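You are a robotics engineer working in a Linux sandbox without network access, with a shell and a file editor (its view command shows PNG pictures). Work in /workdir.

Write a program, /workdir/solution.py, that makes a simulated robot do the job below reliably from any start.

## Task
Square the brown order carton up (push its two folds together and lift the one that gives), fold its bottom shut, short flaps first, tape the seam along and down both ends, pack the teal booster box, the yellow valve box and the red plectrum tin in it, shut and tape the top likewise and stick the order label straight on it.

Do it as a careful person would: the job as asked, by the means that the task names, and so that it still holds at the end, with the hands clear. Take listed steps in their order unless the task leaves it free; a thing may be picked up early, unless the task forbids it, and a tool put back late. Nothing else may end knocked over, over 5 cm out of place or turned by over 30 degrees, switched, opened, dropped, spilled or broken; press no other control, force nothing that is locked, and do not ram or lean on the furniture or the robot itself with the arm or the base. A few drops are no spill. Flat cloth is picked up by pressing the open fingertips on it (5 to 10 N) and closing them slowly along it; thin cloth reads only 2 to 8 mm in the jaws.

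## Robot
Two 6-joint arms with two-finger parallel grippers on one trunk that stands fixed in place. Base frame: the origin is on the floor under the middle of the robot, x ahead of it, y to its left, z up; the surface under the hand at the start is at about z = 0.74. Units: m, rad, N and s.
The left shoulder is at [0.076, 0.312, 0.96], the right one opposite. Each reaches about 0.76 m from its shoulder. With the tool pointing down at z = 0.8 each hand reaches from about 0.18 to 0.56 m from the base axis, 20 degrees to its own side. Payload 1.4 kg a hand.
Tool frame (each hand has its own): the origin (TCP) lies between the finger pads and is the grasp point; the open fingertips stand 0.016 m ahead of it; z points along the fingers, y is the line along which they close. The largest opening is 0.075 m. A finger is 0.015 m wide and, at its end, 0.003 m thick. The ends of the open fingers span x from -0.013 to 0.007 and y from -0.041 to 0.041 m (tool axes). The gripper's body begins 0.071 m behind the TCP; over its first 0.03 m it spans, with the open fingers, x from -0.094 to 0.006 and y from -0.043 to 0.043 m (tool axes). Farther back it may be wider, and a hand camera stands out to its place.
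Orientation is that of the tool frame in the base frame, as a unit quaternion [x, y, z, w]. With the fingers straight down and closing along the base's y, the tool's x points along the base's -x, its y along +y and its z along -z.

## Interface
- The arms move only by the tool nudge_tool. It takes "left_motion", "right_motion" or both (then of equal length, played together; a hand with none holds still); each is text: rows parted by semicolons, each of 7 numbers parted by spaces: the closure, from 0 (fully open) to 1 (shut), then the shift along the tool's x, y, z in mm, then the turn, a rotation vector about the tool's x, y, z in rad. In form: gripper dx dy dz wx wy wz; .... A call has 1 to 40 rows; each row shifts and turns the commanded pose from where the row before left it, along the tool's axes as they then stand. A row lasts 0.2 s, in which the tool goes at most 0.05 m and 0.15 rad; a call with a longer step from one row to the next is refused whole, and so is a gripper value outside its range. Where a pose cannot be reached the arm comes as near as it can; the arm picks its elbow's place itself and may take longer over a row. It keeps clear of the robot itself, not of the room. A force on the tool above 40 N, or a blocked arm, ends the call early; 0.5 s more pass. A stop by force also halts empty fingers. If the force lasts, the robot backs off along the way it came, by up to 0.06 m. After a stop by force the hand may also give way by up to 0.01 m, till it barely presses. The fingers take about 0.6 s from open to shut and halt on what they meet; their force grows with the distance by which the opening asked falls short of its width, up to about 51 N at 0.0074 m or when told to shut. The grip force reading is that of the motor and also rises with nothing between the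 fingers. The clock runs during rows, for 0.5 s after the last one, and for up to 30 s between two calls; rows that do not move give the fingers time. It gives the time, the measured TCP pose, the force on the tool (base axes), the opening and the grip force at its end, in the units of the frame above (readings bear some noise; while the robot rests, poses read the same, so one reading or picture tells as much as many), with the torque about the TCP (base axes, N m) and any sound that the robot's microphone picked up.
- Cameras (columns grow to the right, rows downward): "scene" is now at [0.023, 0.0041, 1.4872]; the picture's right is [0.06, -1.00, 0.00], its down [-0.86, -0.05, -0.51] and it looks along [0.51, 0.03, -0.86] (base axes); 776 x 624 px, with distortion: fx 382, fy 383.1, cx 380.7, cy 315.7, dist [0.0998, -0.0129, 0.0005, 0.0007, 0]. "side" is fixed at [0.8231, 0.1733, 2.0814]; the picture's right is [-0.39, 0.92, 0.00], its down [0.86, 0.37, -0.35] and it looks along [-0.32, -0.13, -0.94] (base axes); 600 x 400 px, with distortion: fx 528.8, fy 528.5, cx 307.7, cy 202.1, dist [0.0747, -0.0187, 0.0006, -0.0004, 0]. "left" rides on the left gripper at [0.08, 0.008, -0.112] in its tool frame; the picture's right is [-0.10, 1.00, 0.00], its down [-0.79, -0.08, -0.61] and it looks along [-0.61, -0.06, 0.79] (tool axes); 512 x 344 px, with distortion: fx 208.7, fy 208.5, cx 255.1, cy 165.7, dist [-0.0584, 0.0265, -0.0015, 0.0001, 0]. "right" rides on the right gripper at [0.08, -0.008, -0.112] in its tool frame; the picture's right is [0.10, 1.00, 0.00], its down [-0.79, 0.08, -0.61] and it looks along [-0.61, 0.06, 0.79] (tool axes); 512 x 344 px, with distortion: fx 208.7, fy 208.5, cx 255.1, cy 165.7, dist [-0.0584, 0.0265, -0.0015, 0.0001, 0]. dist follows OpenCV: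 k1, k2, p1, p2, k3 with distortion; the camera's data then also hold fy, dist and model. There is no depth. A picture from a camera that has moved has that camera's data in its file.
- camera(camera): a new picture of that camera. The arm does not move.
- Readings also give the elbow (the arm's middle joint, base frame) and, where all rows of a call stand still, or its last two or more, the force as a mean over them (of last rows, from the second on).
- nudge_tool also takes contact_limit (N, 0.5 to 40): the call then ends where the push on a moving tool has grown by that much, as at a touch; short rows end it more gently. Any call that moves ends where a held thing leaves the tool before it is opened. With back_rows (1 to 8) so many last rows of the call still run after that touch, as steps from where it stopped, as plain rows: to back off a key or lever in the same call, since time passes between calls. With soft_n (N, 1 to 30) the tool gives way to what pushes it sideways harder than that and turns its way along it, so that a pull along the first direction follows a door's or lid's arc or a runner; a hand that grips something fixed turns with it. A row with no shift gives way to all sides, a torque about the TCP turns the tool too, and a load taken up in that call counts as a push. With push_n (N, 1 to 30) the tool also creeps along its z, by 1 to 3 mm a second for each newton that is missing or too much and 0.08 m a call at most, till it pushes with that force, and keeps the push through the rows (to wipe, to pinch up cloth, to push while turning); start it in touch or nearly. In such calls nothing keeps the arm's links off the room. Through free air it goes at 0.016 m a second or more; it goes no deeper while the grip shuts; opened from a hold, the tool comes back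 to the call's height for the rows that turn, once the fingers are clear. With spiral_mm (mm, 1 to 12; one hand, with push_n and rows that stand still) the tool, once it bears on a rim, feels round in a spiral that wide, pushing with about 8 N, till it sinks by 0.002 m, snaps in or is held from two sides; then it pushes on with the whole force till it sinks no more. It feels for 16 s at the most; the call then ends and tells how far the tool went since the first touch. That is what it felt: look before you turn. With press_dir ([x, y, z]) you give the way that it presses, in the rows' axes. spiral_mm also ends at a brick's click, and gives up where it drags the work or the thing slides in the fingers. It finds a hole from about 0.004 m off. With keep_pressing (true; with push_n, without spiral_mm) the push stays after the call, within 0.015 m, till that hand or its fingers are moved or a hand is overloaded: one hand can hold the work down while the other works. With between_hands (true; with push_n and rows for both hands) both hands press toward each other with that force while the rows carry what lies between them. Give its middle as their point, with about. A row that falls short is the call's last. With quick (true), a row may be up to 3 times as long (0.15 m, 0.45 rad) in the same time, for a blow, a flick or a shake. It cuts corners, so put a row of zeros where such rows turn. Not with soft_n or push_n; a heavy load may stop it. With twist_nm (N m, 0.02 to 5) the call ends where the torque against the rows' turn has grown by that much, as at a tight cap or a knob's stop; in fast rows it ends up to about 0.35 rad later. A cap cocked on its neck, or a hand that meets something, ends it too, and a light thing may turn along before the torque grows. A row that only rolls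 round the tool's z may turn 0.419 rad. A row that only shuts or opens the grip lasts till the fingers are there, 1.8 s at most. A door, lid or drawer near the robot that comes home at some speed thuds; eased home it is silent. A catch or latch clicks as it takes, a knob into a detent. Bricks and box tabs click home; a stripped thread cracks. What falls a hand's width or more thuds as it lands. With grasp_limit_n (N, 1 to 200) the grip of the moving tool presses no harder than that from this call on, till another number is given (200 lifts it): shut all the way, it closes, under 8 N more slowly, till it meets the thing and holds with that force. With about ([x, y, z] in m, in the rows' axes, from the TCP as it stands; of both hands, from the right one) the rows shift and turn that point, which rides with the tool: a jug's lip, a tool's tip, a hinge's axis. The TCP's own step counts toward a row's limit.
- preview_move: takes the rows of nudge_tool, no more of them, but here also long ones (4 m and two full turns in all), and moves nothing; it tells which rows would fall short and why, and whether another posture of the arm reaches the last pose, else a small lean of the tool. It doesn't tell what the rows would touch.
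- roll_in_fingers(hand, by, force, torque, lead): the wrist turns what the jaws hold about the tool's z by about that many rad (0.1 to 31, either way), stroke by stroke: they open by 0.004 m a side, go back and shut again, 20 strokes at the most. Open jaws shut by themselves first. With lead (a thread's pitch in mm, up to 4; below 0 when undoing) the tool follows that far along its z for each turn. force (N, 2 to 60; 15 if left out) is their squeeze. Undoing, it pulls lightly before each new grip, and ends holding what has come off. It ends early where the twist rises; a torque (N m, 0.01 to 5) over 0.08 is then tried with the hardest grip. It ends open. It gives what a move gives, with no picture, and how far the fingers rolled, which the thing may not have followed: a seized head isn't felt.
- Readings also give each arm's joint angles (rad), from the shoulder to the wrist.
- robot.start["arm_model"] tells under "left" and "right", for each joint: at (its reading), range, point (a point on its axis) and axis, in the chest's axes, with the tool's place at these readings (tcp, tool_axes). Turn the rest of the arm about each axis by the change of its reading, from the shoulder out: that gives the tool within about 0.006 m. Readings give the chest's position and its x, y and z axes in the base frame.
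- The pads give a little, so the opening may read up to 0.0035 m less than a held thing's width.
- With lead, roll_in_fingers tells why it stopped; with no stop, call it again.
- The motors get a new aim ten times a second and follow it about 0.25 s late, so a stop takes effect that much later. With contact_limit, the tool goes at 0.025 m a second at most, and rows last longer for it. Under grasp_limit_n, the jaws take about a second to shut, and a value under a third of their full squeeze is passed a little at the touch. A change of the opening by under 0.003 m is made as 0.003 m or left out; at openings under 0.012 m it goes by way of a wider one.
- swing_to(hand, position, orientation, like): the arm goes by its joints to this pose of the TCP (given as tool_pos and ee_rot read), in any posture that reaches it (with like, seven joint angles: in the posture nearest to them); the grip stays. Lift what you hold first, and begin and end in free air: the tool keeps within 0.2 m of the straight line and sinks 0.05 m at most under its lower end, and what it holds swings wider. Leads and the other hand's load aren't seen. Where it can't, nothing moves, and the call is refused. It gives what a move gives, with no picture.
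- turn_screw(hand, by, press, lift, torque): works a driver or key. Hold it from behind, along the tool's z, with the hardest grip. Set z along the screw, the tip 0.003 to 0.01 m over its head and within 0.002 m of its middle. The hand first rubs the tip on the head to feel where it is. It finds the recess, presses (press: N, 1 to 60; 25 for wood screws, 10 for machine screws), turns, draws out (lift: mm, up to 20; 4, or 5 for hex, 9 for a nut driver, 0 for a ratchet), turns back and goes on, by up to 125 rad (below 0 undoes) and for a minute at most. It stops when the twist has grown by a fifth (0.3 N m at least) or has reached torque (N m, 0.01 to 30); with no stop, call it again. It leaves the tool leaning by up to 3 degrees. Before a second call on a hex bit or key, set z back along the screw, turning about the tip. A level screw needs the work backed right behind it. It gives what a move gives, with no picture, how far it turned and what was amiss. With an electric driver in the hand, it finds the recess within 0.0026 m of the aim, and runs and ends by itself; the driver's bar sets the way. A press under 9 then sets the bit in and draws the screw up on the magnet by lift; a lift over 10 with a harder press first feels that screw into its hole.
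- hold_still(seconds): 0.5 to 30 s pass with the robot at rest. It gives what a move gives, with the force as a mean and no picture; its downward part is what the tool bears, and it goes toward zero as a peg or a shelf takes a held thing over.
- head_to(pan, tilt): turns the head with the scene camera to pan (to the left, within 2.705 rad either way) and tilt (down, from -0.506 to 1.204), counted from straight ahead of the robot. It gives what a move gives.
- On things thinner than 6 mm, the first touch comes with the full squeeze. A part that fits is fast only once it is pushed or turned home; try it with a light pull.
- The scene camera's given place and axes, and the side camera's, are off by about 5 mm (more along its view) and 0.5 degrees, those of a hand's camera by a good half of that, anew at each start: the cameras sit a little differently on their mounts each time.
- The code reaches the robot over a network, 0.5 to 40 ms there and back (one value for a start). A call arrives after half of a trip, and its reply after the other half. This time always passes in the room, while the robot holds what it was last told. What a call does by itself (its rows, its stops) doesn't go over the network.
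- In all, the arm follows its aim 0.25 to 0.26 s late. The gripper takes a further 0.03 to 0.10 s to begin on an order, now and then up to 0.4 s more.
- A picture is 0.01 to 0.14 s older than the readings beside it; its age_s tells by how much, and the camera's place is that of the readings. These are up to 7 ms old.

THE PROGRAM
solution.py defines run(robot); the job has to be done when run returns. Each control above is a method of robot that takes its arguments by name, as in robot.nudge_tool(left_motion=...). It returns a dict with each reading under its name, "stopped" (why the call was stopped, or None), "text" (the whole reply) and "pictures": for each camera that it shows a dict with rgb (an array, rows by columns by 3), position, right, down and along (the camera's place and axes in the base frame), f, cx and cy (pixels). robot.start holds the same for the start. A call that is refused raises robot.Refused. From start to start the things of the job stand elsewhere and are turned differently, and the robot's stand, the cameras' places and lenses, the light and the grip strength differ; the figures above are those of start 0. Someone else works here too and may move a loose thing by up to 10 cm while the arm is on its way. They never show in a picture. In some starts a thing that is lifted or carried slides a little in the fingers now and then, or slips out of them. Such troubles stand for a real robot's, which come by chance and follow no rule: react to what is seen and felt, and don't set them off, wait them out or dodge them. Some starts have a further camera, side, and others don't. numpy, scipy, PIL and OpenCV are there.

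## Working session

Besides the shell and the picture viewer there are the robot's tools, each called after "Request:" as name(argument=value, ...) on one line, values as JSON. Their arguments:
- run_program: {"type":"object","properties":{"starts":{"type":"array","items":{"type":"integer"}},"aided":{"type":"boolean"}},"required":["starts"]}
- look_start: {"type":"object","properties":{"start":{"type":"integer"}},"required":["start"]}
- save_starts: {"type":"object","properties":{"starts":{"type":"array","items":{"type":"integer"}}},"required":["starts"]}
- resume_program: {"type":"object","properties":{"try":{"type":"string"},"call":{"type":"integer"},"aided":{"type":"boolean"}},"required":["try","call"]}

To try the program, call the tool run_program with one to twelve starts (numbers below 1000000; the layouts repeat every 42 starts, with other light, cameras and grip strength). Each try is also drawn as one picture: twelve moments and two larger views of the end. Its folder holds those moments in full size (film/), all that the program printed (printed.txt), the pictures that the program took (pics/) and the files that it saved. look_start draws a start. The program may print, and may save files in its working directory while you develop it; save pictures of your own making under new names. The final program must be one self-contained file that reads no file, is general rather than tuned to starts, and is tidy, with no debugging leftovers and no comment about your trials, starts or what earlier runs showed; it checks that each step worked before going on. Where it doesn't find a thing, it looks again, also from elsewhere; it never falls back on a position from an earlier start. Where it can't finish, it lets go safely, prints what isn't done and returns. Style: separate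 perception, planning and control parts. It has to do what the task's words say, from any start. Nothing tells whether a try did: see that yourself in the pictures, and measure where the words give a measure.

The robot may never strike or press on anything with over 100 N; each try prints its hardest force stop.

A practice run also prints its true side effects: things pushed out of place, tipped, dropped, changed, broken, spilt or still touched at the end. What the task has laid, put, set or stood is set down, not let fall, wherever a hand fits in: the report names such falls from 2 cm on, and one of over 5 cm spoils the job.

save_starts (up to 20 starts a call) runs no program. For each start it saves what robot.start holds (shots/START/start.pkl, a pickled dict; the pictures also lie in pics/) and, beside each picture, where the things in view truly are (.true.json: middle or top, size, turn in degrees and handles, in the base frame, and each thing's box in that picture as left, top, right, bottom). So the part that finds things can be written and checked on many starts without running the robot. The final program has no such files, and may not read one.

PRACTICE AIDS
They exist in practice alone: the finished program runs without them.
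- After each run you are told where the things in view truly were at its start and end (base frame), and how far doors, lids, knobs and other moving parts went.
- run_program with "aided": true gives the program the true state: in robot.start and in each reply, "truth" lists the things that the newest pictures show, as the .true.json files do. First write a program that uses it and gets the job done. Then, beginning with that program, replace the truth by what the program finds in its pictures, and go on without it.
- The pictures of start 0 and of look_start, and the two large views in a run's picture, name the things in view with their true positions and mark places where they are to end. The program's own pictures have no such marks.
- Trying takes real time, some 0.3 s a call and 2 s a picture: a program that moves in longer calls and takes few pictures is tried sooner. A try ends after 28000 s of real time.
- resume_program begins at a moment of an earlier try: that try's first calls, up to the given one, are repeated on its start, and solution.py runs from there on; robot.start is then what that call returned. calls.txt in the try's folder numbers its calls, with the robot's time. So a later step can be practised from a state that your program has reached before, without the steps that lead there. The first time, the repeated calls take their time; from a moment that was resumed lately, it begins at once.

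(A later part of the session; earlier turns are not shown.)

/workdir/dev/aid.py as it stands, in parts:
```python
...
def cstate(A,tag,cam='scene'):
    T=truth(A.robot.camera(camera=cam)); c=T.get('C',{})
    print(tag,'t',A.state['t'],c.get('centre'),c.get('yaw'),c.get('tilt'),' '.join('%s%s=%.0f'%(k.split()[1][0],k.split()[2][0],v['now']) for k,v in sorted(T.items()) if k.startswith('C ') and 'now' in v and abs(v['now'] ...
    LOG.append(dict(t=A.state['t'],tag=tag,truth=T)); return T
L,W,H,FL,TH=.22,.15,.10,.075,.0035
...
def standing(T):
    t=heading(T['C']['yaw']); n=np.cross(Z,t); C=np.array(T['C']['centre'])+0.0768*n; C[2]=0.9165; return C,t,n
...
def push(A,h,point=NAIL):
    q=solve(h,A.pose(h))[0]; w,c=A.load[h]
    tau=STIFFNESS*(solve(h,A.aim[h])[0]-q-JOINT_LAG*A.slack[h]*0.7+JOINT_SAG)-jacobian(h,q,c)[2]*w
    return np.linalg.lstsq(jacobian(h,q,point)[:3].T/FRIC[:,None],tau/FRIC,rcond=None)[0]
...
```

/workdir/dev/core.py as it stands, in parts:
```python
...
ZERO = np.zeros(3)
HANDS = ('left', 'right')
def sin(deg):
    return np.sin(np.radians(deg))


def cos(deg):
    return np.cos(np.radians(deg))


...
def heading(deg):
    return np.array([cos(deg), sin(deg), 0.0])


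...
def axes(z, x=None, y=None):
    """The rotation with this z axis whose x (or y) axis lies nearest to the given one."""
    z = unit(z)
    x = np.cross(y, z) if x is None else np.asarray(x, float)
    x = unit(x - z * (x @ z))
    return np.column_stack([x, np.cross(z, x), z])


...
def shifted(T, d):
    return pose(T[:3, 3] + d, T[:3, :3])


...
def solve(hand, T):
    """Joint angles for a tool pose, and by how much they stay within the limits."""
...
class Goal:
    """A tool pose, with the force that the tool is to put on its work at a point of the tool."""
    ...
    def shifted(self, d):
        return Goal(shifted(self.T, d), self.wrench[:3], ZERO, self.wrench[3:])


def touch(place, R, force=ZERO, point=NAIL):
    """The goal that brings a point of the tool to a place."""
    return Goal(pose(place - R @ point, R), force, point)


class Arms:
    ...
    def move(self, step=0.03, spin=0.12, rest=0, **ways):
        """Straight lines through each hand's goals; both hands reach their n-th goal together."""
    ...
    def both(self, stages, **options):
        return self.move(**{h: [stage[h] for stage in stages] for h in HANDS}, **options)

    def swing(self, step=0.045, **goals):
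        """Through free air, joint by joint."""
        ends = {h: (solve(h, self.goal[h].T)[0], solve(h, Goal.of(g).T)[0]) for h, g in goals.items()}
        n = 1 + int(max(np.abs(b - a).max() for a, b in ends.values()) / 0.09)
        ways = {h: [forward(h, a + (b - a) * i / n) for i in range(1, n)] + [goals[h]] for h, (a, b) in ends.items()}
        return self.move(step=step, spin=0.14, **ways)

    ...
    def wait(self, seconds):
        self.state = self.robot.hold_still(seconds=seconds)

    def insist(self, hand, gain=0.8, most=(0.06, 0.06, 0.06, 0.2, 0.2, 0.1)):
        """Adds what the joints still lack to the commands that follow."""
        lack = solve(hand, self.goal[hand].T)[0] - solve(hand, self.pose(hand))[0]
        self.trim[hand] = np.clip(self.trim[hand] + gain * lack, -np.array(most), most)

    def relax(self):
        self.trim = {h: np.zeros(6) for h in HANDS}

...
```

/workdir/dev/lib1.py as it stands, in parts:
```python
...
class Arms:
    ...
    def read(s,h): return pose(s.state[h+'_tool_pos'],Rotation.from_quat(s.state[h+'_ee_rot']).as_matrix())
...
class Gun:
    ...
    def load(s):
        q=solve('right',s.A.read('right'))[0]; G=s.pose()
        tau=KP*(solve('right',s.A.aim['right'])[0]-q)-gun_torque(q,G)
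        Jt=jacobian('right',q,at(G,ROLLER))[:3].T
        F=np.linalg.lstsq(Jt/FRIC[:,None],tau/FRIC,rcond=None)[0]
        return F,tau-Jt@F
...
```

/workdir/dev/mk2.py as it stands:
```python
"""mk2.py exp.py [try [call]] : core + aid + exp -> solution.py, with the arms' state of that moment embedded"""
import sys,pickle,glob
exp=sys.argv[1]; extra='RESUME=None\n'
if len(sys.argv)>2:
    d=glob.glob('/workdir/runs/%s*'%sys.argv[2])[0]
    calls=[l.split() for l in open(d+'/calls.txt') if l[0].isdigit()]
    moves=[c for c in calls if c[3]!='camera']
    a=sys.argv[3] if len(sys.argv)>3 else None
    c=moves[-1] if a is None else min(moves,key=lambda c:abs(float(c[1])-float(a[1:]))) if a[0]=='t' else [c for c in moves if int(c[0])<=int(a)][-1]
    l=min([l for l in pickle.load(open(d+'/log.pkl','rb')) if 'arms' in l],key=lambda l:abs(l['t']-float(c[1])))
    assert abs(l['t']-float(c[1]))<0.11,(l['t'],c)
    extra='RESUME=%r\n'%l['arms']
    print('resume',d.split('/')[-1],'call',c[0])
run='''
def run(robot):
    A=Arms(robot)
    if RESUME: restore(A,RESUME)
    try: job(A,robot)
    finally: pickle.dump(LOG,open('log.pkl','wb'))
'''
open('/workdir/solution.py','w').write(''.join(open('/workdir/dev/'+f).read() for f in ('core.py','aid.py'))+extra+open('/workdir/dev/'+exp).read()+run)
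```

```bash
cd /workdir; for f in e10 e13 e17 e19 e21 e22 e23 e24 e25 e27; do echo "=== $f"; cat dev/$f.py; done
```

```text
=== e10
L,W,H,FL,TH=.22,.15,.10,.075,.0035
def held(h,p,R,off,F):
    return bearing(h,pose(p-R@off,R),F,p)
def job(A,robot):
    def state(tag):
        T=show(A,tag); a,b=at(A.read('left'),eL),at(A.read('right'),eR); print('    tips',a,b,'D %.3f'%np.linalg.norm(a-b),'lean',[round(np.degrees(np.arcsin(A.read(h)[:3,2]@u))) for h in HANDS]); return T
    c,u=np.array([0.465,0.09,0.74]),heading(-90)
    P=lambda a,z: c+a*u+z*Z
    w=0.012; RL,RR=tool(u,30),tool(u,-30); A.closure['right']=1-w/0.075
    eL=NAIL-0.003*Y; eR=NAIL+(w/2+0.003)*Y; O=np.zeros(3)
    A.move(step=0.015,left=held('left',P(-0.12,0.02),RL,eL,O),right=held('right',P(0.272,0.035),RR,eR,O))
    A.move(step=0.01,left=held('left',P(-0.12,-0.005),RL,eL,O),right=held('right',P(0.272,0.001),RR,eR,O))
    A.move(step=0.008,left=held('left',P(-0.11,0),RL,eL,4*u-4*Z),right=held('right',P(0.26,0.003),RR,eR,-4*u))
    state('touch')
    def arc(th,F):
        t=np.radians(th); p=P(0.11+W*np.cos(t),TH+W*np.sin(t)); d=unit(p-P(-0.11,TH))
        return held('left',P(-0.11,0),RL,eL,F*(d@u)*u-4*Z),held('right',p,RR,eR,-F*d)
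    for th,F in ((2,10),(12,16),(14,22),(25,20),(35,15),(50,12),(65,10),(80,8),(95,7)):
        l,r=arc(th,F); A.move(step=0.008,left=l,right=r); state('%d %d'%(th,F))
    A.move(step=0.015,left=held('left',P(-0.115,0),RL,eL,-3*Z),right=held('right',P(0.25,0.14),RR,eR,O)); state('free')
    robot.hold_still(seconds=5); state('free')
=== e13
def job(A,robot):
    state=lambda tag: cstate(A,tag)
    c,u=np.array([0.463,0.086,0.74]),heading(-90)
    P=lambda a,z: c+a*u+z*Z
    RL=tool(u,30); eL=NAIL-0.003*Y
    def corner(th,M,pre,w):
        t=np.radians(th); p=np.radians(max(55,th/2)); rad=np.cos(t)*u+np.sin(t)*Z; tan=-np.sin(t)*u+np.cos(t)*Z
        b=w*np.cos(p)/np.sin(t); R=tool(u,np.degrees(p)-90)
        G=pose(P(0.11,TH)+(W-b)*rad-TH*tan-R@(NAIL-w/2*Y),R)
        return bearing('right',G,M/(W-b/2)*tan-pre*Z)
    for w in (0.03,0.05):
        A.closure['right']=1-w/0.075; A.move(step=0.005,right=corner(90,0.4,2,w))
    A.move(step=0.01,left=held('left',P(-0.11,0.015),RL,eL,2*u))
    c=c+0.07*u
    A.move(step=0.01,left=held('left',P(-0.11,0.015),RL,eL,4*u),right=corner(90,0.4,0,w)); T=state('shift')
    c,u=carton(T)
    A.move(step=0.01,right=corner(95,0.4,6,w))
    A.move(step=0.03,left=[held('left',P(-0.13,0.02),RL,eL),held('left',P(-0.27,0.2),RL,eL)]); state('left off')
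    A.move(step=0.01,right=[corner(th,0.4,5,w) for th in (110,125,135)]); state('over')
    robot.hold_still(seconds=9)
    A.move(step=0.01,right=[shifted(corner(th,0.1,0,w),0.012*Z) for th in (125,110,95)]); state('back')
    A.move(step=0.02,right=held('right',P(0.16,0.2),tool(u,-35),NAIL)); T=state('free')
    c,u=carton(T); v=np.cross(Z,u); C=c+(W/2+TH)*Z
    A.closure.update(left=0,right=0)
    edge=np.array([-0.013,0,TIP])
    def clasp(C,beta,gap,F):
        w=np.cos(np.radians(beta))*v-np.sin(np.radians(beta))*Z; out={}
        for h,m in (('left',u),('right',-u)):
            out[h]=held(h,C-(L/2+TH+gap)*m,clasp_tool(m,w,35),edge,F*m+(0.6*Z if F else 0))
        return out
    def chainmove(items,**kw): return A.move(left=[i['left'] for i in items],right=[i['right'] for i in items],**kw)
    b0=35
    print([[round(solve(h,g)[1],2) for h,g in clasp(C+dz*Z,b0+db,0,0).items()] for dz,db in ((0.12,0),(0,0),(0.09,0),(0.09,45),(0.09,90),(0.05,90))])
    A.swing(**clasp(C+0.10*Z,b0,0.04,0)); A.move(**clasp(C,b0,0.03,0)); state('ready')
    A.move(step=0.01,**clasp(C,b0,0,7)); state('clasp')
    C2=np.array([0.42,0,0.91])
    A.move(step=0.015,**clasp(C+0.05*Z,b0,0,7)); state('lift')
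    chainmove([clasp(C2,b0+d,0,7) for d in (15,30,45)],step=0.015,spin=0.08); state('45')
    chainmove([clasp(C2,b0+d,0,7) for d in (60,75,90)],step=0.015,spin=0.08); state('90')
    C2[2]=0.865
    A.move(step=0.01,**clasp(C2,b0+90,0,7)); state('down')
    A.move(step=0.01,**clasp(C2,b0+90,0.03,0)); state('open')
=== e17
def chain2(A,items,**kw): return A.move(left=[i['left'] for i in items],right=[i['right'] for i in items],**kw)
def job(A,robot):
    state=lambda tag: cstate(A,tag)
    x0,y0,yaw=.465,-.022,-88; x1,y1=.41,0; az=-90; psi=58
    def B(s,lift):
        R=turn(Z,yaw+(az-yaw)*s)@turn(X,-90*s)
        return pose([x0+(x1-x0)*s,y0+(y1-y0)*s,.74+np.abs(R[2])@[.114,.125,.0785]+lift],R)
    G=B(0,0)@flap_grip(-25,psi); G[2,3]-=0.012; v=B(0,0)[:3,1]
    A.closure['right']=0
    A.move(right=shifted(A.aim['right'],0.05*Z))
    A.swing(right=shifted(G,-0.07*v+0.06*Z)); A.move(right=[shifted(G,-0.06*v),G],step=0.015)
    A.closure['right']=1
    A.move(right=B(0,0)@flap_grip(-25,psi),step=0.004,rest=2); state('pinch')
    A.move(right=[B(s,0.015)@flap_grip(-25+15*s,psi) for s in np.linspace(0.1,1,10)],step=0.025,spin=0.1); state('turn')
    G=B(1,-0.006)@flap_grip(-10,psi)
    A.move(right=G,step=0.008); T=state('down')
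    A.grip(right=0.5); A.move(right=shifted(G,0.06*Z-0.05*Y),step=0.015); T=state('free')
    t=heading(T['C']['yaw']); n=np.cross(Z,t); C=np.array(T['C']['centre'])+0.0768*n; C[2]=0.9165; print(C)
    def press(phi,p,d=0.055,off=0):
        out={}; p=np.radians(p)
        for h,e in (('left',-1),('right',1)):
            f=np.radians(phi); along=np.cos(f)*Z-np.sin(f)*e*t; o=np.sin(f)*Z+np.cos(f)*e*t
            R=axes(-np.cos(p)*e*t-np.sin(p)*Z,x=e*t)
            out[h]=held(h,C+e*0.11*t+d*along+(TH+off)*o,R,NAIL,-3*o*(off==0))
        return out
    A.closure.update(left=0,right=0)
    P=press(0,50,off=0.03)
    A.swing(**{h:shifted(g,0.06*Z) for h,g in P.items()}); A.move(**P); A.settle(**P); state('ready')
    chain2(A,[press(*a) for a in ((0,50),(25,55))],step=0.008); state('25')
    chain2(A,[press(*a) for a in ((50,58),(75,60))],step=0.01); state('75')
    chain2(A,[press(100,62,d=0.045)],step=0.01); state('100')
    chain2(A,[press(125,65,d=0.04)],step=0.01); state('125'); robot.camera(camera='left'); robot.camera(camera='right')
    robot.hold_still(seconds=8)
    chain2(A,[press(90,60,off=0.02),press(50,55,off=0.05)],step=0.015); state('free')
=== e19
def job(A,robot):
    state=lambda tag: cstate(A,tag)
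    for h in HANDS: sync(A,h,A.pose(h))
    T=state('start'); C,t,n=standing(T); print(C)
    def press(phi,p,d=0.055,off=0,F=3):
        out={}
        for h,e in (('left',-1),('right',1)):
            along=cos(phi)*Z-sin(phi)*e*t; o=sin(phi)*Z+cos(phi)*e*t
            R=axes(-cos(p)*e*t-sin(p)*Z,x=e*t)
            out[h]=touch(C+e*0.11*t+d*along+(TH+off)*o,R,-F*o*(off==0))
        return out
    A.opening.update(left=.04,right=.04)
    P=press(0,50,off=0.03)
    A.swing(**{h:g.shifted(0.06*Z) for h,g in P.items()}); A.move(**P); state('ready')
    A.both([press(*a) for a in ((0,50),(25,55))],step=0.008); state('25')
    A.both([press(*a) for a in ((50,58),(75,60))],step=0.01); state('75')
    A.both([press(100,62,d=0.05,F=5)],step=0.01); state('100')
    A.both([press(125,68,d=0.045,F=6)],step=0.01); state('125')
    A.both([press(140,72,d=0.045,F=6)],step=0.01); state('140'); robot.camera(camera='left')
    A.wait(8)
    A.both([press(90,65,d=0.045,off=0.005),press(90,60,off=0.04)],step=0.015); state('free')
    A.move(**{h:A.goal[h].shifted(0.06*Z+0.08*e*t) for h,e in (('left',-1),('right',1))}); state('away')
=== e21
def job(A,robot):
    state=lambda tag: cstate(A,tag)
    T=state('start'); C,t,n=standing(T)
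    B=lambda az,lift=0: pose([C[0],C[1],.866+lift],turn(Z,az)@turn(X,-90))
    a0=bearing(-t); g=flap_grip(-2,45)
    G=B(a0)@g
    A.opening.update(left=.04)
    A.swing(left=shifted(G,0.07*Z),right=pose([.33,-.33,.98],axes([.5,0,-.86],x=-X)))
    A.move(left=G,step=0.015)
    A.jaws(left=0,rest=2)
    A.move(left=[B(a,0.003)@g for a in np.linspace(a0,160,8)]+[B(160)@g],step=0.02,spin=0.08); state('turned')
    A.jaws(left=.04); A.move(left=A.goal['left'].shifted(0.06*Z)); T=state('free')
    C,t,n=standing(T); C[2]=.92
    def press(phi,p,d=0.055,off=0,F=4):
        out={}
        for h,e,a in (('left',n,heading(-75)),('right',-n,n)):
            along=cos(phi)*Z-sin(phi)*e; o=sin(phi)*Z+cos(phi)*e
            R=axes(cos(p)*a-sin(p)*Z,x=-a)
            out[h]=touch(C+e*0.0768+d*along+(TH/2+.003+off)*o,R,-F*o*(off==0))
        return out
    P=press(0,45,off=0.03); A.opening.update(left=0)
    A.move(left=A.goal['left'].shifted(0.15*n))
    A.swing(**{h:g.shifted(0.04*Z) for h,g in P.items()}); A.move(**P); state('ready')
    A.both([press(*a) for a in ((0,45),(25,45))],step=0.008); state('25')
    A.both([press(*a,d=.05,F=5) for a in ((50,48),(70,50))],step=0.01); state('70')
    A.both([press(90,50,d=0.042,F=8)],step=0.01); state('90')
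    A.both([press(90,50,d=0.042,F=12)],step=0.01); state('90 hard')
    A.wait(9)
    A.both([press(70,50,d=0.045,off=0.005),press(40,50,off=0.04)],step=0.015); state('free')
=== e22
def job(A,robot):
    state=lambda tag: cstate(A,tag)
    T=state('start')
    C,t,n=standing(T); C[2]=.92
    def press(phi,p,d=0.058,off=0,F=7):
        out={}
        for h,e,a in (('left',n,heading(-75)),('right',-n,n)):
            along=cos(phi)*Z-sin(phi)*e; o=sin(phi)*Z+cos(phi)*e
            R=axes(cos(p)*a-sin(p)*Z,x=-a)
            out[h]=touch(C+e*0.0768+d*along+(TH/2+.002+off)*o,R,-F*o*(off==0))
        return out
    A.both([press(0,45,F=3),press(10,45,F=6)],step=0.008); state('10')
    for phi in (16,22,28,36,45,57,70):
        A.both([press(phi,45+phi/20,d=.058-.006*phi/70)],step=0.008); state(str(phi))
        print('    F',*[np.array([push(A,h)@n,push(A,h)@t,push(A,h)[2]]).round(1) for h in HANDS])
        for h in HANDS: A.insist(h)
    A.both([press(90,50,d=0.045,F=9)],step=0.01); state('90')
    A.wait(9); A.relax()
    A.both([press(70,50,d=0.045,off=0.005),press(40,50,off=0.04)],step=0.015); state('free')
=== e23
def job(A,robot):
    state=lambda tag: cstate(A,tag)
    T=state('start')
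    C,t,n=standing(T); C[2]=.9218; Tv=-t
    R=axes(cos(60)*t-sin(60)*Z,x=-t); P=C+0.05*Tv
    A.opening.update(left=.06,right=.06)
    G0=pose([0.402,-0.317,0.769]); nat=gun_grip(0.03,10,False); rev=gun_grip(0.025,30,True)
    A.move(left=A.goal['left'].shifted(0.05*Z),right=A.goal['right'].shifted(0.03*Z-0.05*n))
    A.swing(left=touch(P+0.07*Z,R),right=shifted(G0@nat,0.15*Z)); state('above')
    A.move(left=touch(P+0.035*Z,R,-4*Z),step=0.01); state('touch')
    A.move(left=touch(P+0.015*Z,R,-12*Z),step=0.008); state('half')
    A.move(left=touch(P,R,-18*Z),step=0.008); state('down'); print(push(A,'left'))
    A.move(right=G0@nat,rest=1); A.jaws(right=0,rest=2); A.load['right']=(4,at(inv(nat),COM))
    A.move(right=shifted(G0@nat,0.04*Z),step=0.015)
    G1=pose(np.array([0.50,-0.285,0.769])-turn(Z,55)@ROLL,turn(Z,55))
    A.move(right=shifted(G1@nat,0.04*Z),step=0.02,spin=0.08); A.move(right=G1@nat,step=0.01); A.load['right']=(0,ZERO); A.move(right=G1@nat,rest=1)
    G1=A.pose('right')@inv(nat)
    A.jaws(right=.06); A.move(right=shifted(G1@nat,0.09*Z))
    G1=pose([*G1[:2,3],0.769],turn(Z,bearing(G1[:3,0]))); print(truth(robot.camera(camera='scene'))['red tape gun'],G1[:3,3],bearing(G1[:3,0]))
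    A.swing(right=shifted(G1@rev,0.09*Z)); A.move(right=G1@rev,rest=1); print(solve('right',G1@rev)); state('regrasp')
    A.jaws(right=0,rest=2); A.load['right']=(4,at(inv(rev),COM))
    A.move(right=shifted(G1@rev,0.2*Z),step=0.02); gstate(A,'lift',rev,C,Tv)
    A.swing(right=gun_at(C-0.17*Tv+0.05*Z,Tv,10)@rev,step=0.025); gstate(A,'ready',rev,C,Tv); robot.camera(camera='right'); robot.camera(camera='left')
=== e24
def job(A,robot):
    T=truth(robot.camera(camera='scene'))
    C,t,n=standing(T); C[2]=.9218; Tv=-t; N=np.cross(Z,Tv)
    rev=gun_grip(0.025,30,True); rp=at(inv(rev),ROLLER); E=.1137; r=.012
    def gun(s,z,lam,Ft=0,Fz=0,lat=0): return Goal(gun_at(C+s*Tv+z*Z+lat*N,Tv,lam)@rev,Ft*Tv+Fz*Z,rp)
    st=lambda tag: gstate(A,tag,rev,C,Tv)
    print([[round(solve('right',gun(s,z,lam,lat=lat).T)[1],2) for lam in (0,10,20,30)] for s,z,lat in ((-.16,.02,.14),(-.16,-.055,0),(-.126,0,0),(-.11,.012,0))])
    A.swing(right=gun(-.16,.0,25,lat=.14),step=0.025); st('stage')
    A.move(right=gun(-.16,-.055,20),step=0.015,rest=1); st('ready')
    A.move(right=gun(-E-r,-.055,20,2),step=0.008); st('touch')
    A.move(right=gun(-E-r,-.055,20,5),step=0.008); st('press')
    A.move(right=gun(-E-r,-.03,20,5,1),step=0.008); st('up')
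    A.move(right=gun(-E-r,0,20,5,1),step=0.008); st('up')
    A.move(right=[gun(-E-r*cos(a),r*sin(a),20,5*cos(a)+sin(a),-6*sin(a)+cos(a)) for a in (30,60,90)],step=0.008); st('corner')
    A.move(right=gun(-.08,r,20,1,-6),step=0.008); st('top')
    A.move(right=gun(-.05,r,15,1,-6),step=0.008); st('top'); robot.camera(camera='left'); robot.camera(camera='side')
=== e25
def job(A,robot):
    T=truth(robot.camera(camera='scene'))
    C,t,n=standing(T); C[2]=.9218; Tv=-t; N=np.cross(Z,Tv)
    rev=gun_grip(0.025,30,True); rp=at(inv(rev),ROLLER); E=.1137; r=.012
    def gun(s,z,lam,Ft=0,Fz=0,lat=-.006): return Goal(gun_at(C+s*Tv+z*Z+lat*N,Tv,lam)@rev,Ft*Tv+Fz*Z,rp)
    st=lambda tag: gstate(A,tag,rev,C,Tv)
    a=heading(-75); R=axes(cos(35)*a-sin(35)*Z,x=-a); P=C-.06*N-.01*Tv
    G=A.goal['left'].T
    A.move(left=[Goal(shifted(G,.0*Z),-8*Z),shifted(G,.02*Z)],step=0.01); st('left up')
    A.opening['left']=0
    A.move(left=[shifted(G,.03*Z-.1*N),touch(P+.03*Z-.03*N,R)]); A.move(left=[touch(P+.01*Z,R),touch(P,R,-10*Z)],step=0.01); st('left on')
    A.move(right=gun(0,r,20,1,-6),step=0.008); st('top')
    A.move(right=gun(.06,r,40,1,-6),step=0.008,spin=.05); st('top')
    A.move(right=gun(.10,r,60,1,-5),step=0.008,spin=.05); st('top')
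    A.move(right=[gun(E+r*sin(a),r*cos(a),60+a/9,-4*sin(a),-4*cos(a)-sin(a)) for a in (0,30,60,90)],step=0.008); st('corner')
    A.move(right=gun(E+r,-.03,70,-4,-1),step=0.008); st('wall')
    A.move(right=gun(E+r,-.06,70,-4,-1),step=0.008); st('wall'); robot.camera(camera='side')
    for lam in (60,50,40,30,20):
        A.move(right=gun(E+r,-.06,lam,-4,0),step=0.008,spin=.05); st('cut %d'%lam)
    robot.camera(camera='side')
    A.move(right=gun(E+r+.04,-.06,30),step=0.008); st('off'); robot.camera(camera='side')
=== e27
def job(A,robot):
    state=lambda tag: cstate(A,tag)
    T=state('start'); C,t,n=standing(T)
    C1=np.array([.43,-.02,0]); a0=bearing(-t); g=flap_grip(-2,45)
    B=lambda f,lift=0: pose([*(C+f*(C1-C))[:2],.866+lift],turn(Z,a0+f*(150-a0))@turn(X,-90))
    G=B(0)@g
    A.opening.update(left=.04)
    A.swing(left=shifted(G,0.07*Z),right=pose([.33,-.33,.98],axes([.5,0,-.86],x=-X)))
    A.move(left=G,step=0.015)
    A.jaws(left=0,rest=2)
    A.move(left=[B(f,0.003)@g for f in np.linspace(0,1,8)]+[B(1)@g],step=0.02,spin=0.08)
    A.jaws(left=.04); A.move(left=A.goal['left'].shifted(0.06*Z)); T=state('free')
    C,t,n=standing(T); C[2]=.9175
    def press(phi,p,d=0.058,off=0,F=7):
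        out={}
        for h,e,a in (('left',n,heading(-70)),('right',-n,n)):
            along=cos(phi)*Z-sin(phi)*e; o=sin(phi)*Z+cos(phi)*e
            R=axes(cos(p)*a-sin(p)*Z,x=-a)
            out[h]=touch(C+e*0.0768+d*along+(TH/2+.003+off)*o,R,-F*o*(off==0))
        return out
    P=press(0,45,off=0.03); A.opening.update(left=0)
    A.move(left=A.goal['left'].shifted(0.15*n))
    A.swing(**{h:g.shifted(0.04*Z) for h,g in P.items()}); A.move(**P)
    A.both([press(0,45,F=3),press(10,45,F=6)],step=0.008)
    for phi in (18,26,35,45,57,70):
        A.both([press(phi,45,d=.058-.006*phi/70,F=6.5+phi/25)],step=0.008)
        for h in HANDS: A.insist(h)
    state('70')
    A.both([press(90,47,d=0.045,F=9)],step=0.01); state('90')
    A.wait(9); A.relax()
    A.both([press(70,47,d=0.045,off=0.005),press(40,47,off=0.04)],step=0.015); T=state('free')
    C,t,n=standing(T); C[2]=.919; Tv=-t; N=np.cross(Z,Tv)
    R=axes(cos(60)*t-sin(60)*Z,x=-t); P=C+0.05*Tv
    A.opening.update(left=.06,right=.06)
    G0=pose([0.402,-0.317,0.769]); nat=gun_grip(0.03,10,False); rev=gun_grip(0.035,15,True)
    A.move(left=A.goal['left'].shifted(0.05*Z),right=A.goal['right'].shifted(0.03*Z-0.05*n))
    A.swing(left=touch(P+0.07*Z,R),right=shifted(G0@nat,0.15*Z))
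    A.move(left=[touch(P+0.035*Z,R,-4*Z),touch(P+0.015*Z,R,-10*Z),touch(P,R,-16*Z)],step=0.008); state('down')
    A.move(right=G0@nat,rest=1); A.jaws(right=0,rest=2); A.load['right']=(4,at(inv(nat),COM))
    A.move(right=shifted(G0@nat,0.04*Z),step=0.015)
    G1=pose(np.array([0.50,-0.30,0.769])-turn(Z,60)@ROLL,turn(Z,60))
    A.move(right=shifted(G1@nat,0.04*Z),step=0.02,spin=0.08); A.move(right=G1@nat,step=0.01); A.load['right']=(0,ZERO); A.move(right=G1@nat,rest=1)
    G1=A.pose('right')@inv(nat)
    A.jaws(right=.06); A.move(right=shifted(G1@nat,0.09*Z))
    G1=pose([*G1[:2,3],0.769],turn(Z,bearing(G1[:3,0])))
    A.swing(right=shifted(G1@rev,0.09*Z)); A.move(right=G1@rev,rest=1); print(solve('right',G1@rev))
    A.jaws(right=0,rest=2); A.load['right']=(4,at(inv(rev),COM))
    A.move(right=shifted(G1@rev,0.2*Z),step=0.02)
    rp=at(inv(rev),ROLLER)
    def gun(s,z,lam,Ft=0,Fz=0,lat=0): return Goal(gun_at(C+s*Tv+z*Z+lat*N,Tv,lam)@rev,Ft*Tv+Fz*Z,rp)
    A.swing(right=gun(-.16,.0,20,lat=.12),step=0.025); gstate(A,'stage',rev,C,Tv)
    A.move(right=gun(-.155,-.05,3,lat=-.004),step=0.015,rest=1); gstate(A,'ready',rev,C,Tv)
```

```bash
cd /workdir; cat tmp/body.py; cat tmp/s8.py; cat tmp/ortho.py; cat dev/lg2.py; cat dev/mont.py; ls runs | tail -12; cat runs/044*/printed.txt | head -60
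```

```text
exec(open('/workdir/dev/core.py').read()+open('/workdir/dev/aid.py').read())
HAND_BALLS=np.array([[-.07,.022,-.085,.026],[-.07,-.022,-.085,.026],[-.02,.022,-.085,.026],[-.02,-.022,-.085,.026],[-.028,0,-.04,.026],[-.008,0,-.005,.012],[-.044,0,-.125,.033],[.08,0,-.112,.02],[.035,0,-.125,.012]])
def balls(h,T):
    q,m=solve(h,T); T,P,Ax=chain(h,q); S,E,F,Wr=P[1:5]; d=unit(F-E); crank=E+turn(Ax[2],-76)@d*.06
    pts=[(S,.05),(S+(E-S)/3,.042),(S+(E-S)*2/3,.042),(E,.05),(crank,.05)]+[(crank+(F-crank)*f,.038) for f in(.25,.5,.75,1)]+[(Wr,.036),(Wr-side(h)*Ax[4]*.05,.038)]
    return np.vstack([[np.append(p,r) for p,r in pts],np.column_stack([at(T,HAND_BALLS[:,:3]),HAND_BALLS[:,3]])]),m
GUN_BALLS=np.array([[x,0,0,.016] for x in(-.05,-.02,.02,.06)]+[[.1295+.026*cos(a),.026+.026*sin(a),0,.031] for a in (0,90,180,270)]+[[.15,-.02,0,.029],[.19,-.02,0,.029]]+[[.2355,-.0335,z,.014] for z in(-.016,.016)])
def gballs(G): return np.column_stack([at(G,GUN_BALLS[:,:3]),GUN_BALLS[:,3]])
def gap(a,b): return (np.linalg.norm(a[:,None,:3]-b[None,:,:3],axis=2)-a[:,None,3]-b[None,:,3]).min()
def fixed(b):
    post=(np.hypot(b[:,0]+.03,b[:,1])-.02-b[:,3]).min(); b=b[2:]
    plate=(np.hypot(np.maximum(b[:,0]-.165,0),np.maximum(b[:,2]-.86,0))-b[:,3]).min()
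    return min(post,plate,(b[:,2]-.74-b[:,3]).min())
exec(open('/workdir/tmp/body.py').read())
import itertools
def lane(C,az,psi,top):
    Tv=heading(az); g=gun_grip(.04,psi,True); out=[]
    for s,dz,lam in ((-.15,-.055,3),(-.126,-.005,3),(-.04,.012,10),(.03,.012,20),(.08,.012,30),(.126,0,50),(.126,-.055,52),(.15,-.055,25)):
        G=gun_at(np.array([*C,top+dz])+s*Tv,Tv,lam); b,m=balls('right',G@g); gb=gballs(G)
        own=gap(np.vstack([b[11:],gb]),b[:4])
        out.append((np.vstack([b,gb]),min(m/8,fixed(np.vstack([b,gb[:4]])),own)))
    return out
def best(C,az,psi):
    Tv=heading(az); N=np.cross(Z,Tv); res=[]
    for top in (.922,.848):
        ln=lane(C,az,psi,top); r=min(m for b,m in ln)
        if r<0: return r,
        opts=[]
        for s,a,p in itertools.product((-.05,0,.05),(0,25,50,75),(35,50)):
            d=heading(az-180-a); R=axes(cos(p)*d-sin(p)*Z,x=-d)
            b,m=balls('left',touch(np.array([*C,top])+s*Tv-.062*N,R).T)
            opts.append((min(m/8,min(gap(b,x) for x,_ in ln[2:])),s,a,p))
        res.append((r,)+max(opts))
    return min(min(r[:2]) for r in res),res
if __name__=='__main__':
  xs=np.arange(.34,.50,.03); ys=np.arange(.05,-.16,-.05); azs=(120,135,150,165)
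  for psi in (0,10,20,30):
    print('psi',psi,azs,ys.round(2))
    for x in xs[::-1]: print('%.2f'%x,' |'.join(''.join('%4d'%(1000*best((x,y),az,psi)[0]) for y in ys) for az in azs))
import cv2,numpy as np,pickle,sys
def project(cam,P):
    P=np.asarray(P,float); d=P-np.asarray(cam['position'])
    x=d@np.asarray(cam['right']);y=d@np.asarray(cam['down']);z=d@np.asarray(cam['along'])
    x=x/z;y=y/z
    k1,k2,p1,p2,k3=cam['dist'];r2=x*x+y*y;g=1+k1*r2+k2*r2*r2+k3*r2**3
    return np.stack([cam['f']*(x*g+2*p1*x*y+p2*(r2+2*x*x))+cam['cx'],cam['fy']*(y*g+p1*(r2+2*y*y)+2*p2*x*y)+cam['cy']],-1)
def ortho(cam,z,x0=0.15,x1=0.85,y0=-0.65,y1=0.5,res=0.002):
    xs=np.arange(x1,x0,-res);ys=np.arange(y1,y0,-res)
    X,Y=np.meshgrid(xs,ys,indexing='ij')
    uv=project(cam,np.stack([X,Y,np.full_like(X,z)],-1)).astype(np.float32)
    return cv2.remap(np.ascontiguousarray(cam['rgb'][...,::-1]),uv[...,0],uv[...,1],cv2.INTER_CUBIC)
import json
def load(f):
    c=json.load(open(f+'.json')); c['rgb']=cv2.imread(f+'.png')[...,::-1]; return c
def grid(o,x0,x1,y0,y1,res,s=0.1):
    for x in np.arange(np.ceil(x0/s)*s,x1,s):
        r=int((x1-x)/res); cv2.putText(o,'%.2f'%x,(2,r+4),0,0.4,(0,255,255),1)
        for y in np.arange(np.ceil(y0/s)*s,y1,s): cv2.circle(o,(int((y1-y)/res),r),1,(255,255,0),-1)
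    for y in np.arange(np.ceil(y0/s)*s,y1,s):
        c=int((y1-y)/res); cv2.putText(o,'%.2f'%y,(c-14,10),0,0.35,(0,255,255),1)
    return o
def ray(c,u,v):
    K=np.array([[c['f'],0,c['cx']],[0,c['fy'],c['cy']],[0,0,1]])
    x,y=cv2.undistortPoints(np.array([[[u,v]]],float),K,np.array(c['dist'],float))[0,0]
    return np.array(c['position']),np.array(c['along'])+x*np.array(c['right'])+y*np.array(c['down'])
import sys,glob,pickle
exec(open('/workdir/dev/core.py').read()+open('/workdir/dev/aid.py').read())
d=glob.glob('/workdir/runs/%s*'%sys.argv[1])[0]; t0,t1=float(sys.argv[2]),float(sys.argv[3]); hs=sys.argv[4:] or HANDS
for l in pickle.load(open(d+'/log.pkl','rb')):
    if 'arms' in l and t0<=l['t']<=t1:
        a=pickle.loads(l['arms']); s=l['state']
        for h in hs:
            P=pose(s[h+'_tool_pos'],Rotation.from_quat(s[h+'_ee_rot']).as_matrix()); q=solve(h,P)[0]
            print(l['t'],h[0],'tip',at(P,NAIL),'miss',((at(P,NAIL)-at(a['goal'][h][0],NAIL))*1000).round(),'q',q.round(2),'aim-q',((solve(h,a['aim'][h])[0]-q)*1000).round(),'w',s[h+'_width'],'F',s[h+'_wrist_force'])
    elif 'tag' in l and t0<=l['t']<=t1: print('   ',l['tag'])
import sys,cv2,glob,numpy as np,os
def mont(files,cols,scale,out,flip=True,crop=None):
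    ims=[]
    for f in files:
        im=cv2.imread(f)
        if flip and ('_left' in f or '_right' in f): im=im[::-1,::-1]
        if crop: im=im[crop[1]:crop[3],crop[0]:crop[2]]
        im=cv2.resize(im,None,fx=scale,fy=scale,interpolation=cv2.INTER_CUBIC if scale>1 else cv2.INTER_AREA)
        cv2.putText(im,os.path.basename(f)[:-4],(4,14),0,0.5,(0,255,255),1); ims.append(im)
    H=max(i.shape[0] for i in ims);W=max(i.shape[1] for i in ims)
    rows=(len(ims)+cols-1)//cols; o=np.zeros((rows*H,cols*W,3),np.uint8)
    for k,i in enumerate(ims): o[k//cols*H:k//cols*H+i.shape[0],k%cols*W:k%cols*W+i.shape[1]]=i
    cv2.imwrite(out,o)
if __name__=='__main__':
    crop=None; a=sys.argv[1:]
    if a[0].startswith('c='): crop=[int(v) for v in a[0][2:].split(',')]; a=a[1:]
    mont(a[2:],int(a[0]),float(a[1]),'/workdir/tmp/a.png',crop=crop)
034_start5
034_start8
035_start8
036_start8
037_start8
038_start8
039_start8
040_start8
041_start8
042_start8
043_start8
044_start8
start t 94.2 [0.331, 0.002, 0.866] -90.0 90 bb=-5 lb=93 lw=88 rb=99 miss [ 1 -1 -1] [ 1  0 -1]
free t 106.6 [0.386, -0.085, 0.866] -30.0 90 bb=-5 lb=93 lw=87 rb=99 miss [ 3 -2 10] [ 0 -1  1]
70 t 119.2 [0.411, -0.035, 0.866] -32.0 90 bb=42 lb=93 lw=88 rb=99 miss [-19  -5 -23] [ 2  6 -4]
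90 t 120.1 [0.412, -0.034, 0.868] -32.0 90 bb=40 lb=93 lw=88 rb=99 miss [-11   3 -12] [4 6 5]
free t 132.0 [0.411, -0.032, 0.866] -32.0 90 bb=36 lb=93 lw=88 rb=99 miss [0 0 1] [0 0 0]
down t 139.3 [0.417, -0.011, 0.866] -35.0 90 bb=45 bt=8 fb=-13 lb=123 lw=87 rb=99 miss [-22  18 -20] [-1 -2  1]
(array([-0.43 ,  0.794,  1.667,  0.656,  1.31 ,  1.662]), np.float64(0.39749489257534165))
stage 172.8 roller [-157.  122.   -1.] lam 19 F [-0.5 -1.1 -0.5] L [ -1.    0.4 -14.6] gunerr [ 0.  2. -7.] C [0.417, -0.011, 0.866] -35.0 90 bb=46 bt=8 fb=-14 [] 
ready 175.6 roller [-155.   -1.  -51.] lam 3 F [ 0.2 -0.4 -0.8] L [ -1.    0.4 -14.5] gunerr [-1.  3. -6.] C [0.417, -0.011, 0.866] -35.0 90 bb=46 bt=8 fb=-14 [] 
```

View /workdir/start0/pics/000_scene.png

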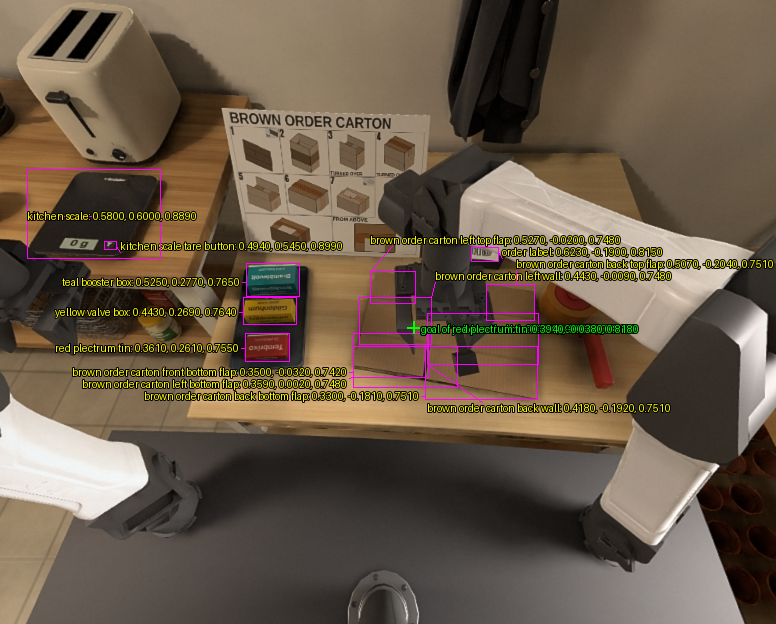

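```bash
cd /workdir; ls runs/044_start8 runs/044_start8/pics runs/044_start8/film; python3 dev/lg2.py 044 106 121 | cut -c1-190; cat runs/044_start8/calls.txt | sed -n 70,100p | cut -c1-100
```

```text
runs/044_start8:
calls.txt
film
film.png
log.pkl
pics
printed.txt
solution.py

runs/044_start8/film:
00_93s.png
01_100s.png
02_107s.png
03_114s.png
04_119s.png
05_130s.png
06_132s.png
07_139s.png
08_147s.png
09_173s.png
10_173s.png
11_176s.png

runs/044_start8/pics:
092_scene.json
092_scene.png
101_scene.json
101_scene.png
113_scene.json
113_scene.png
115_scene.json
115_scene.png
119_scene.json
119_scene.png
124_scene.json
124_scene.png
141_scene.json
141_scene.png
143_scene.json
143_scene.png
106.6 l tip [ 0.405 -0.096  1.029] miss [ 3. -2. 10.] q [0.94 0.43 1.23 0.72 1.89 0.29] aim-q [ 7. 22. -6. 23. 12.  8.] w 0.0395 F [-4.3, 7.2, -3.7]
106.6 r tip [ 0.341 -0.331  0.968] miss [ 0. -1.  1.] q [-0.14 -0.32  2.13  0.8   1.51 -0.11] aim-q [ -3. -15.  12. -13.  12.   6.] w 0.0406 F [4.0, -0.3, 2.4]
    free
108.4 l tip [0.478 0.039 1.017] miss [ 0.  3. -2.] q [0.59 0.27 1.48 0.61 1.65 0.03] aim-q [ -1. -17.   9. -21. -20. -17.] w 0.0 F [6.1, -5.2, 3.5]
108.4 r tip [ 0.34  -0.331  0.968] miss [-0. -1.  1.] q [-0.14 -0.32  2.13  0.8   1.51 -0.11] aim-q [ -3. -13.  10. -13.  12.   7.] w 0.0406 F [3.9, -0.8, 2.3]
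111.1 l tip [0.48  0.08  1.018] miss [0. 1. 3.] q [ 0.32  0.37  1.32  0.89  0.99 -0.72] aim-q [ -4.  24. -24.  21. -19. -21.] w 0.0 F [-5.4, 0.7, -3.4]
111.1 r tip [ 0.368 -0.115  1.015] miss [-1.  0. -0.] q [ 0.36 -0.16  1.92  0.71  1.11 -0.52] aim-q [  5.  14. -19. -15. -14. -13.] w 0.0406 F [-4.3, -1.0, -3.5]
112.0 l tip [0.475 0.08  0.974] miss [-6.  2. -2.] q [ 0.32  0.36  1.49  0.75  0.98 -0.73] aim-q [ -4.  -6.   4. -33. -12. -11.] w 0.0 F [5.3, -1.7, 2.2]
112.0 r tip [ 0.363 -0.116  0.973] miss [-6. -1. -2.] q [ 0.36 -0.15  2.08  0.58  1.1  -0.53] aim-q [  5.  17.   8. -37.  -7.  -8.] w 0.0406 F [0.9, -0.4, 2.0]
113.8 l tip [0.454 0.04  0.972] miss [-7. -4. -3.] q [ 0.42  0.34  1.54  0.68  1.01 -0.63] aim-q [ 39. -21.  20.  -7. -53.  25.] w 0.0 F [9.6, 3.2, 2.9]
113.8 r tip [ 0.39  -0.078  0.976] miss [2. 3. 1.] q [ 0.44 -0.03  1.98  0.49  1.15 -0.46] aim-q [ 20.  17. -33. -86.  -9.  16.] w 0.0406 F [-8.4, -6.8, -1.6]
114.7 l tip [0.451 0.035 0.97 ] miss [-6. -2. -2.] q [ 0.44  0.33  1.56  0.65  1.02 -0.61] aim-q [ 48.  -6.  16.  16. -65.  31.] w 0.0 F [10.7, 3.7, 3.7]
114.7 r tip [ 0.39  -0.075  0.967] miss [-3. -1. -6.] q [ 0.46 -0.01  1.98  0.48  1.16 -0.44] aim-q [  23.   23.  -42. -102.  -15.   16.] w 0.0406 F [-8.9, -9.9, -2.2]
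115.4 l tip [0.448 0.031 0.966] miss [-5. -0. -4.] q [ 0.46  0.33  1.57  0.63  1.05 -0.6 ] aim-q [ 44.  -4.  22.  10. -59.  32.] w 0.0 F [10.1, 4.1, 4.7]
115.4 r tip [ 0.393 -0.071  0.964] miss [-3. -3. -6.] q [ 0.47  0.02  1.96  0.48  1.18 -0.43] aim-q [ 23.  27. -44. -98. -16.  15.] w 0.0406 F [-8.2, -8.6, -0.8]
116.3 l tip [0.448 0.03  0.962] miss [-1.  5. -3.] q [ 0.47  0.32  1.6   0.6   1.08 -0.58] aim-q [ 47.   8.  20.  12. -60.  34.] w 0.0 F [5.9, 5.5, 4.2]
116.3 r tip [ 0.393 -0.068  0.954] miss [ -7.  -7. -12.] q [ 0.48  0.05  1.96  0.49  1.2  -0.42] aim-q [  23.   27.  -47. -108.  -25.   16.] w 0.0406 F [-9.7, -10.0, -1.5]
117.3 l tip [0.448 0.026 0.954] miss [ 2.  9. -5.] q [ 0.49  0.32  1.63  0.56  1.11 -0.57] aim-q [ 49.  18.  18.  21. -74.  37.] w 0.0 F [7.1, 5.9, 5.2]
117.3 r tip [ 0.393 -0.065  0.944] miss [-11. -10. -15.] q [ 0.49  0.08  1.95  0.48  1.2  -0.41] aim-q [  25.   22.  -42. -132.  -25.   13.] w 0.0406 F [-8.4, -10.2, -0.1]
118.2 l tip [0.446 0.022 0.944] miss [ 4. 10. -7.] q [ 0.5   0.33  1.65  0.53  1.13 -0.55] aim-q [ 48.  31.  29.  20. -84.  36.] w 0.0 F [3.9, 6.1, 3.4]
118.2 r tip [ 0.391 -0.062  0.933] miss [-16. -14. -18.] q [ 0.5   0.11  1.95  0.48  1.22 -0.4 ] aim-q [  24.   19.  -17. -172.  -28.   13.] w 0.0406 F [-4.1, -7.3, 1.4]
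119.2 l tip [0.42  0.002 0.916] miss [-19.  -5. -23.] q [ 0.55  0.37  1.71  0.49  1.08 -0.52] aim-q [ 15.  25.  15.  20. -24.  13.] w 0.0 F [0.1, 1.1, 3.8]
119.2 r tip [ 0.412 -0.038  0.936] miss [ 2.  6. -4.] q [ 0.53  0.14  1.97  0.3   1.21 -0.39] aim-q [  5.  18.  -5. -62. -20.  12.] w 0.0406 F [-0.7, -1.2, 2.6]
    70
120.1 l tip [0.43  0.012 0.91 ] miss [-11.   3. -12.] q [ 0.54  0.38  1.71  0.48  1.13 -0.55] aim-q [ -8.  26.   2.  -4.  19. -14.] w 0.0 F [-2.2, -0.6, 2.7]
120.1 r tip [ 0.413 -0.04   0.927] miss [4. 6. 5.] q [ 0.52  0.16  1.97  0.3   1.21 -0.4 ] aim-q [ -2.  21.   9.  15.   8. -11.] w 0.0406 F [0.0, 0.4, 2.4]
    90
70 92.8 s nudge_tool
71 92.8 s camera
72 94.2 s nudge_tool
73 94.2 s camera
74 97.6 s nudge_tool
75 99.2 s nudge_tool
76 100.3 s nudge_tool
77 104.1 s nudge_tool
78 105.4 s nudge_tool
79 106.6 s nudge_tool
80 106.7 s camera
81 108.4 s nudge_tool
82 111.1 s nudge_tool
83 112.0 s nudge_tool
84 113.8 s nudge_tool
85 114.7 s nudge_tool
86 115.4 s nudge_tool
87 116.3 s nudge_tool
88 117.3 s nudge_tool
89 118.2 s nudge_tool
90 119.2 s nudge_tool
91 119.2 s camera
92 120.1 s nudge_tool
93 120.1 s camera
94 129.7 s hold_still
95 132.0 s nudge_tool
96 132.0 s camera
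97 133.0 s nudge_tool
98 136.8 s nudge_tool
99 139.3 s nudge_tool
100 139.3 s camera
```

```bash
cd /workdir
cat > tmp/s9.py <<'E'
exec(open('/workdir/tmp/body.py').read())
for C,az in (((.43,-.03),150),((.40,0),150),((.46,-.08),150),((.43,-.03),165)):
  T=heading(az);N=np.cross(Z,T)
  for top in (.9175,.845):
    print(C,az,top)
    for p in (25,35,45,55):
        row=[]
        for a in (-60,-70,-80,-90,-100,-110):
            d=heading(a);R=axes(cos(p)*d-sin(p)*Z,x=-d)
            row.append(min(solve('left',touch(np.array([*C,top])+s*T-N*(.0768-dd)+h*Z,R).T)[1] for dd,h,s in ((-.035,.06,0),(0,.06,0),(.05,0,0))))
        d=-N;R=axes(cos(p)*d-sin(p)*Z,x=-d)
        print('  p',p,np.round(row,2),'right',round(min(solve('right',touch(np.array([*C,top])+N*(.0768-dd)+h*Z,R).T)[1] for dd,h in ((-.035,.06),(0,.02),(.05,0))),2))
E
python3 tmp/s9.py
```

```text
(0.43, -0.03) 150 0.9175
  p 25 [ 0.86  0.69  0.54  0.44  0.17 -0.5 ] right 0.59
  p 35 [ 0.97  0.82  0.7   0.45  0.13 -0.4 ] right 0.76
  p 45 [ 0.8   0.67  0.49  0.3   0.06 -0.34] right 0.95
  p 55 [ 0.5   0.4   0.28  0.14 -0.07 -0.31] right 0.74
(0.43, -0.03) 150 0.845
  p 25 [ 0.79  0.69  0.54  0.44  0.4  -0.16] right 0.44
  p 35 [ 0.94  0.82  0.7   0.62  0.4  -0.  ] right 0.6
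  p 45 [1.08 0.95 0.77 0.56 0.34 0.07] right 0.76
  p 55 [0.79 0.69 0.56 0.42 0.26 0.09] right 0.94
(0.4, 0) 150 0.9175
  p 25 [ 0.71  0.64  0.5   0.42  0.14 -0.38] right 0.51
  p 35 [ 0.89  0.78  0.67  0.52  0.17 -0.22] right 0.69
  p 45 [ 0.95  0.81  0.63  0.41  0.15 -0.14] right 0.88
  p 55 [ 0.69  0.59  0.45  0.29  0.1  -0.11] right 0.79
(0.4, 0) 150 0.845
  p 25 [ 0.61  0.64  0.5   0.42  0.4  -0.08] right 0.35
  p 35 [0.76 0.78 0.67 0.6  0.44 0.09] right 0.51
  p 45 [0.94 0.93 0.84 0.68 0.44 0.17] right 0.69
  p 55 [0.97 0.87 0.73 0.58 0.4  0.22] right 0.87
(0.46, -0.08) 150 0.9175
  p 25 [ 0.95  0.76  0.6   0.41  0.03 -0.36] right 0.62
  p 35 [ 0.82  0.66  0.46  0.21 -0.16 -0.37] right 0.78
  p 45 [ 0.5   0.37  0.21  0.02 -0.19 -0.41] right 0.85
  p 55 [ 0.18  0.09 -0.02 -0.16 -0.3  -0.45] right 0.66
(0.46, -0.08) 150 0.845
  p 25 [ 0.95  0.76  0.6   0.48  0.23 -0.2 ] right 0.56
  p 35 [ 1.03  0.88  0.7   0.44  0.14 -0.17] right 0.69
  p 45 [ 0.76  0.63  0.47  0.27  0.05 -0.18] right 0.85
  p 55 [ 0.45  0.35  0.24  0.1  -0.16 -0.22] right 0.95
(0.43, -0.03) 165 0.9175
  p 25 [ 0.85  0.68  0.53  0.44  0.23 -0.32] right 0.5
  p 35 [ 0.96  0.81  0.7   0.58  0.22 -0.19] right 0.68
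  p 45 [ 0.96  0.83  0.66  0.44  0.18 -0.14] right 0.71
  p 55 [ 0.66  0.57  0.46  0.3   0.1  -0.13] right 0.56
(0.43, -0.03) 165 0.845
  p 25 [ 0.76  0.68  0.53  0.44  0.4  -0.02] right 0.5
  p 35 [0.91 0.81 0.7  0.61 0.5  0.13] right 0.68
  p 45 [1.08 0.96 0.86 0.71 0.46 0.19] right 0.85
  p 55 [0.96 0.87 0.74 0.59 0.41 0.22] right 0.84
```

```bash
cd /workdir; ls shots/8 shots/8/pics; python3 - <<'E'
import json
for t in json.load(open('/workdir/shots/8/pics/000_scene.true.json')): print(t)
E
```

```text
shots/8:
pics
start.pkl

shots/8/pics:
000_left.json
000_left.png
000_left.true.json
000_right.json
000_right.png
000_right.true.json
000_scene.json
000_scene.png
000_scene.true.json
000_side.json
000_side.png
000_side.true.json
time_s
things
```

```bash
cd /workdir; cat > dev/e28.py <<'E'
def job(A,robot):
    state=lambda tag: cstate(A,tag)
    T=state('start'); C,t,n=standing(T); C[2]=.9175
    def press(h,phi,d=0.058,off=0,F=0,extra=ZERO):
        e,a=(n,heading(-92)) if h=='left' else (-n,n)
        p=30+phi/5
        along=cos(phi)*Z-sin(phi)*e; o=sin(phi)*Z+cos(phi)*e
        R=axes(cos(p)*a-sin(p)*Z,x=-a)
        return touch(C+e*0.0768+d*along+(TH/2+.003+off)*o,R,-F*o+extra)
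    def F(): print('    F',*[np.array([push(A,h)@n,push(A,h)@t,push(A,h)[2]]).round(1) for h in HANDS])
    A.opening.update(left=0,right=.04)
    A.move(left=A.goal['left'].shifted(0.15*n))
    A.swing(left=press('left',0,.06,.04),right=press('right',0,.08,.04)); A.move(left=press('left',0,.02,.01),right=press('right',0,off=.01))
    for phi in (10,20,30,42,55,70,90):
        f=min(7,2+phi/6); d=.058-.012*phi/90
        A.move(left=press('left',6,.02,F=f*cos(phi)),right=press('right',phi,d,F=f+2*(phi==90),extra=-1.5*Z),step=.008,rest=1); state(str(phi)); F()
        for h in HANDS: A.insist(h,.6)
    A.trim['left']*=0
    A.move(left=[press('left',0,.02,.01),press('left',0,off=.005)],right=press('right',90,.046,F=13),step=.015); T=state('second')
    C0=C; C,t,n=standing(T); C[2]=.9175; G=A.goal['right']
    for phi in (10,20,30,42,55,70,90):
        f=min(7,2+phi/6); d=.058-.012*phi/90
        A.move(left=press('left',phi,d,F=f+3*(phi==90),extra=-1.5*Z),right=Goal(G.T,-13*Z+.6*f*cos(phi)*n),step=.008,rest=1); state(str(phi)); F()
        A.insist('left',.6)
    A.wait(10); A.relax()
    A.both([{h:press(h,*a) for h in HANDS} for a in ((70,.046,.005),(40,.046,.04))],step=0.015); T=state('free')
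E
python3 dev/mk2.py e28.py 044 79
```

```text
resume 044_start8 call 79
```

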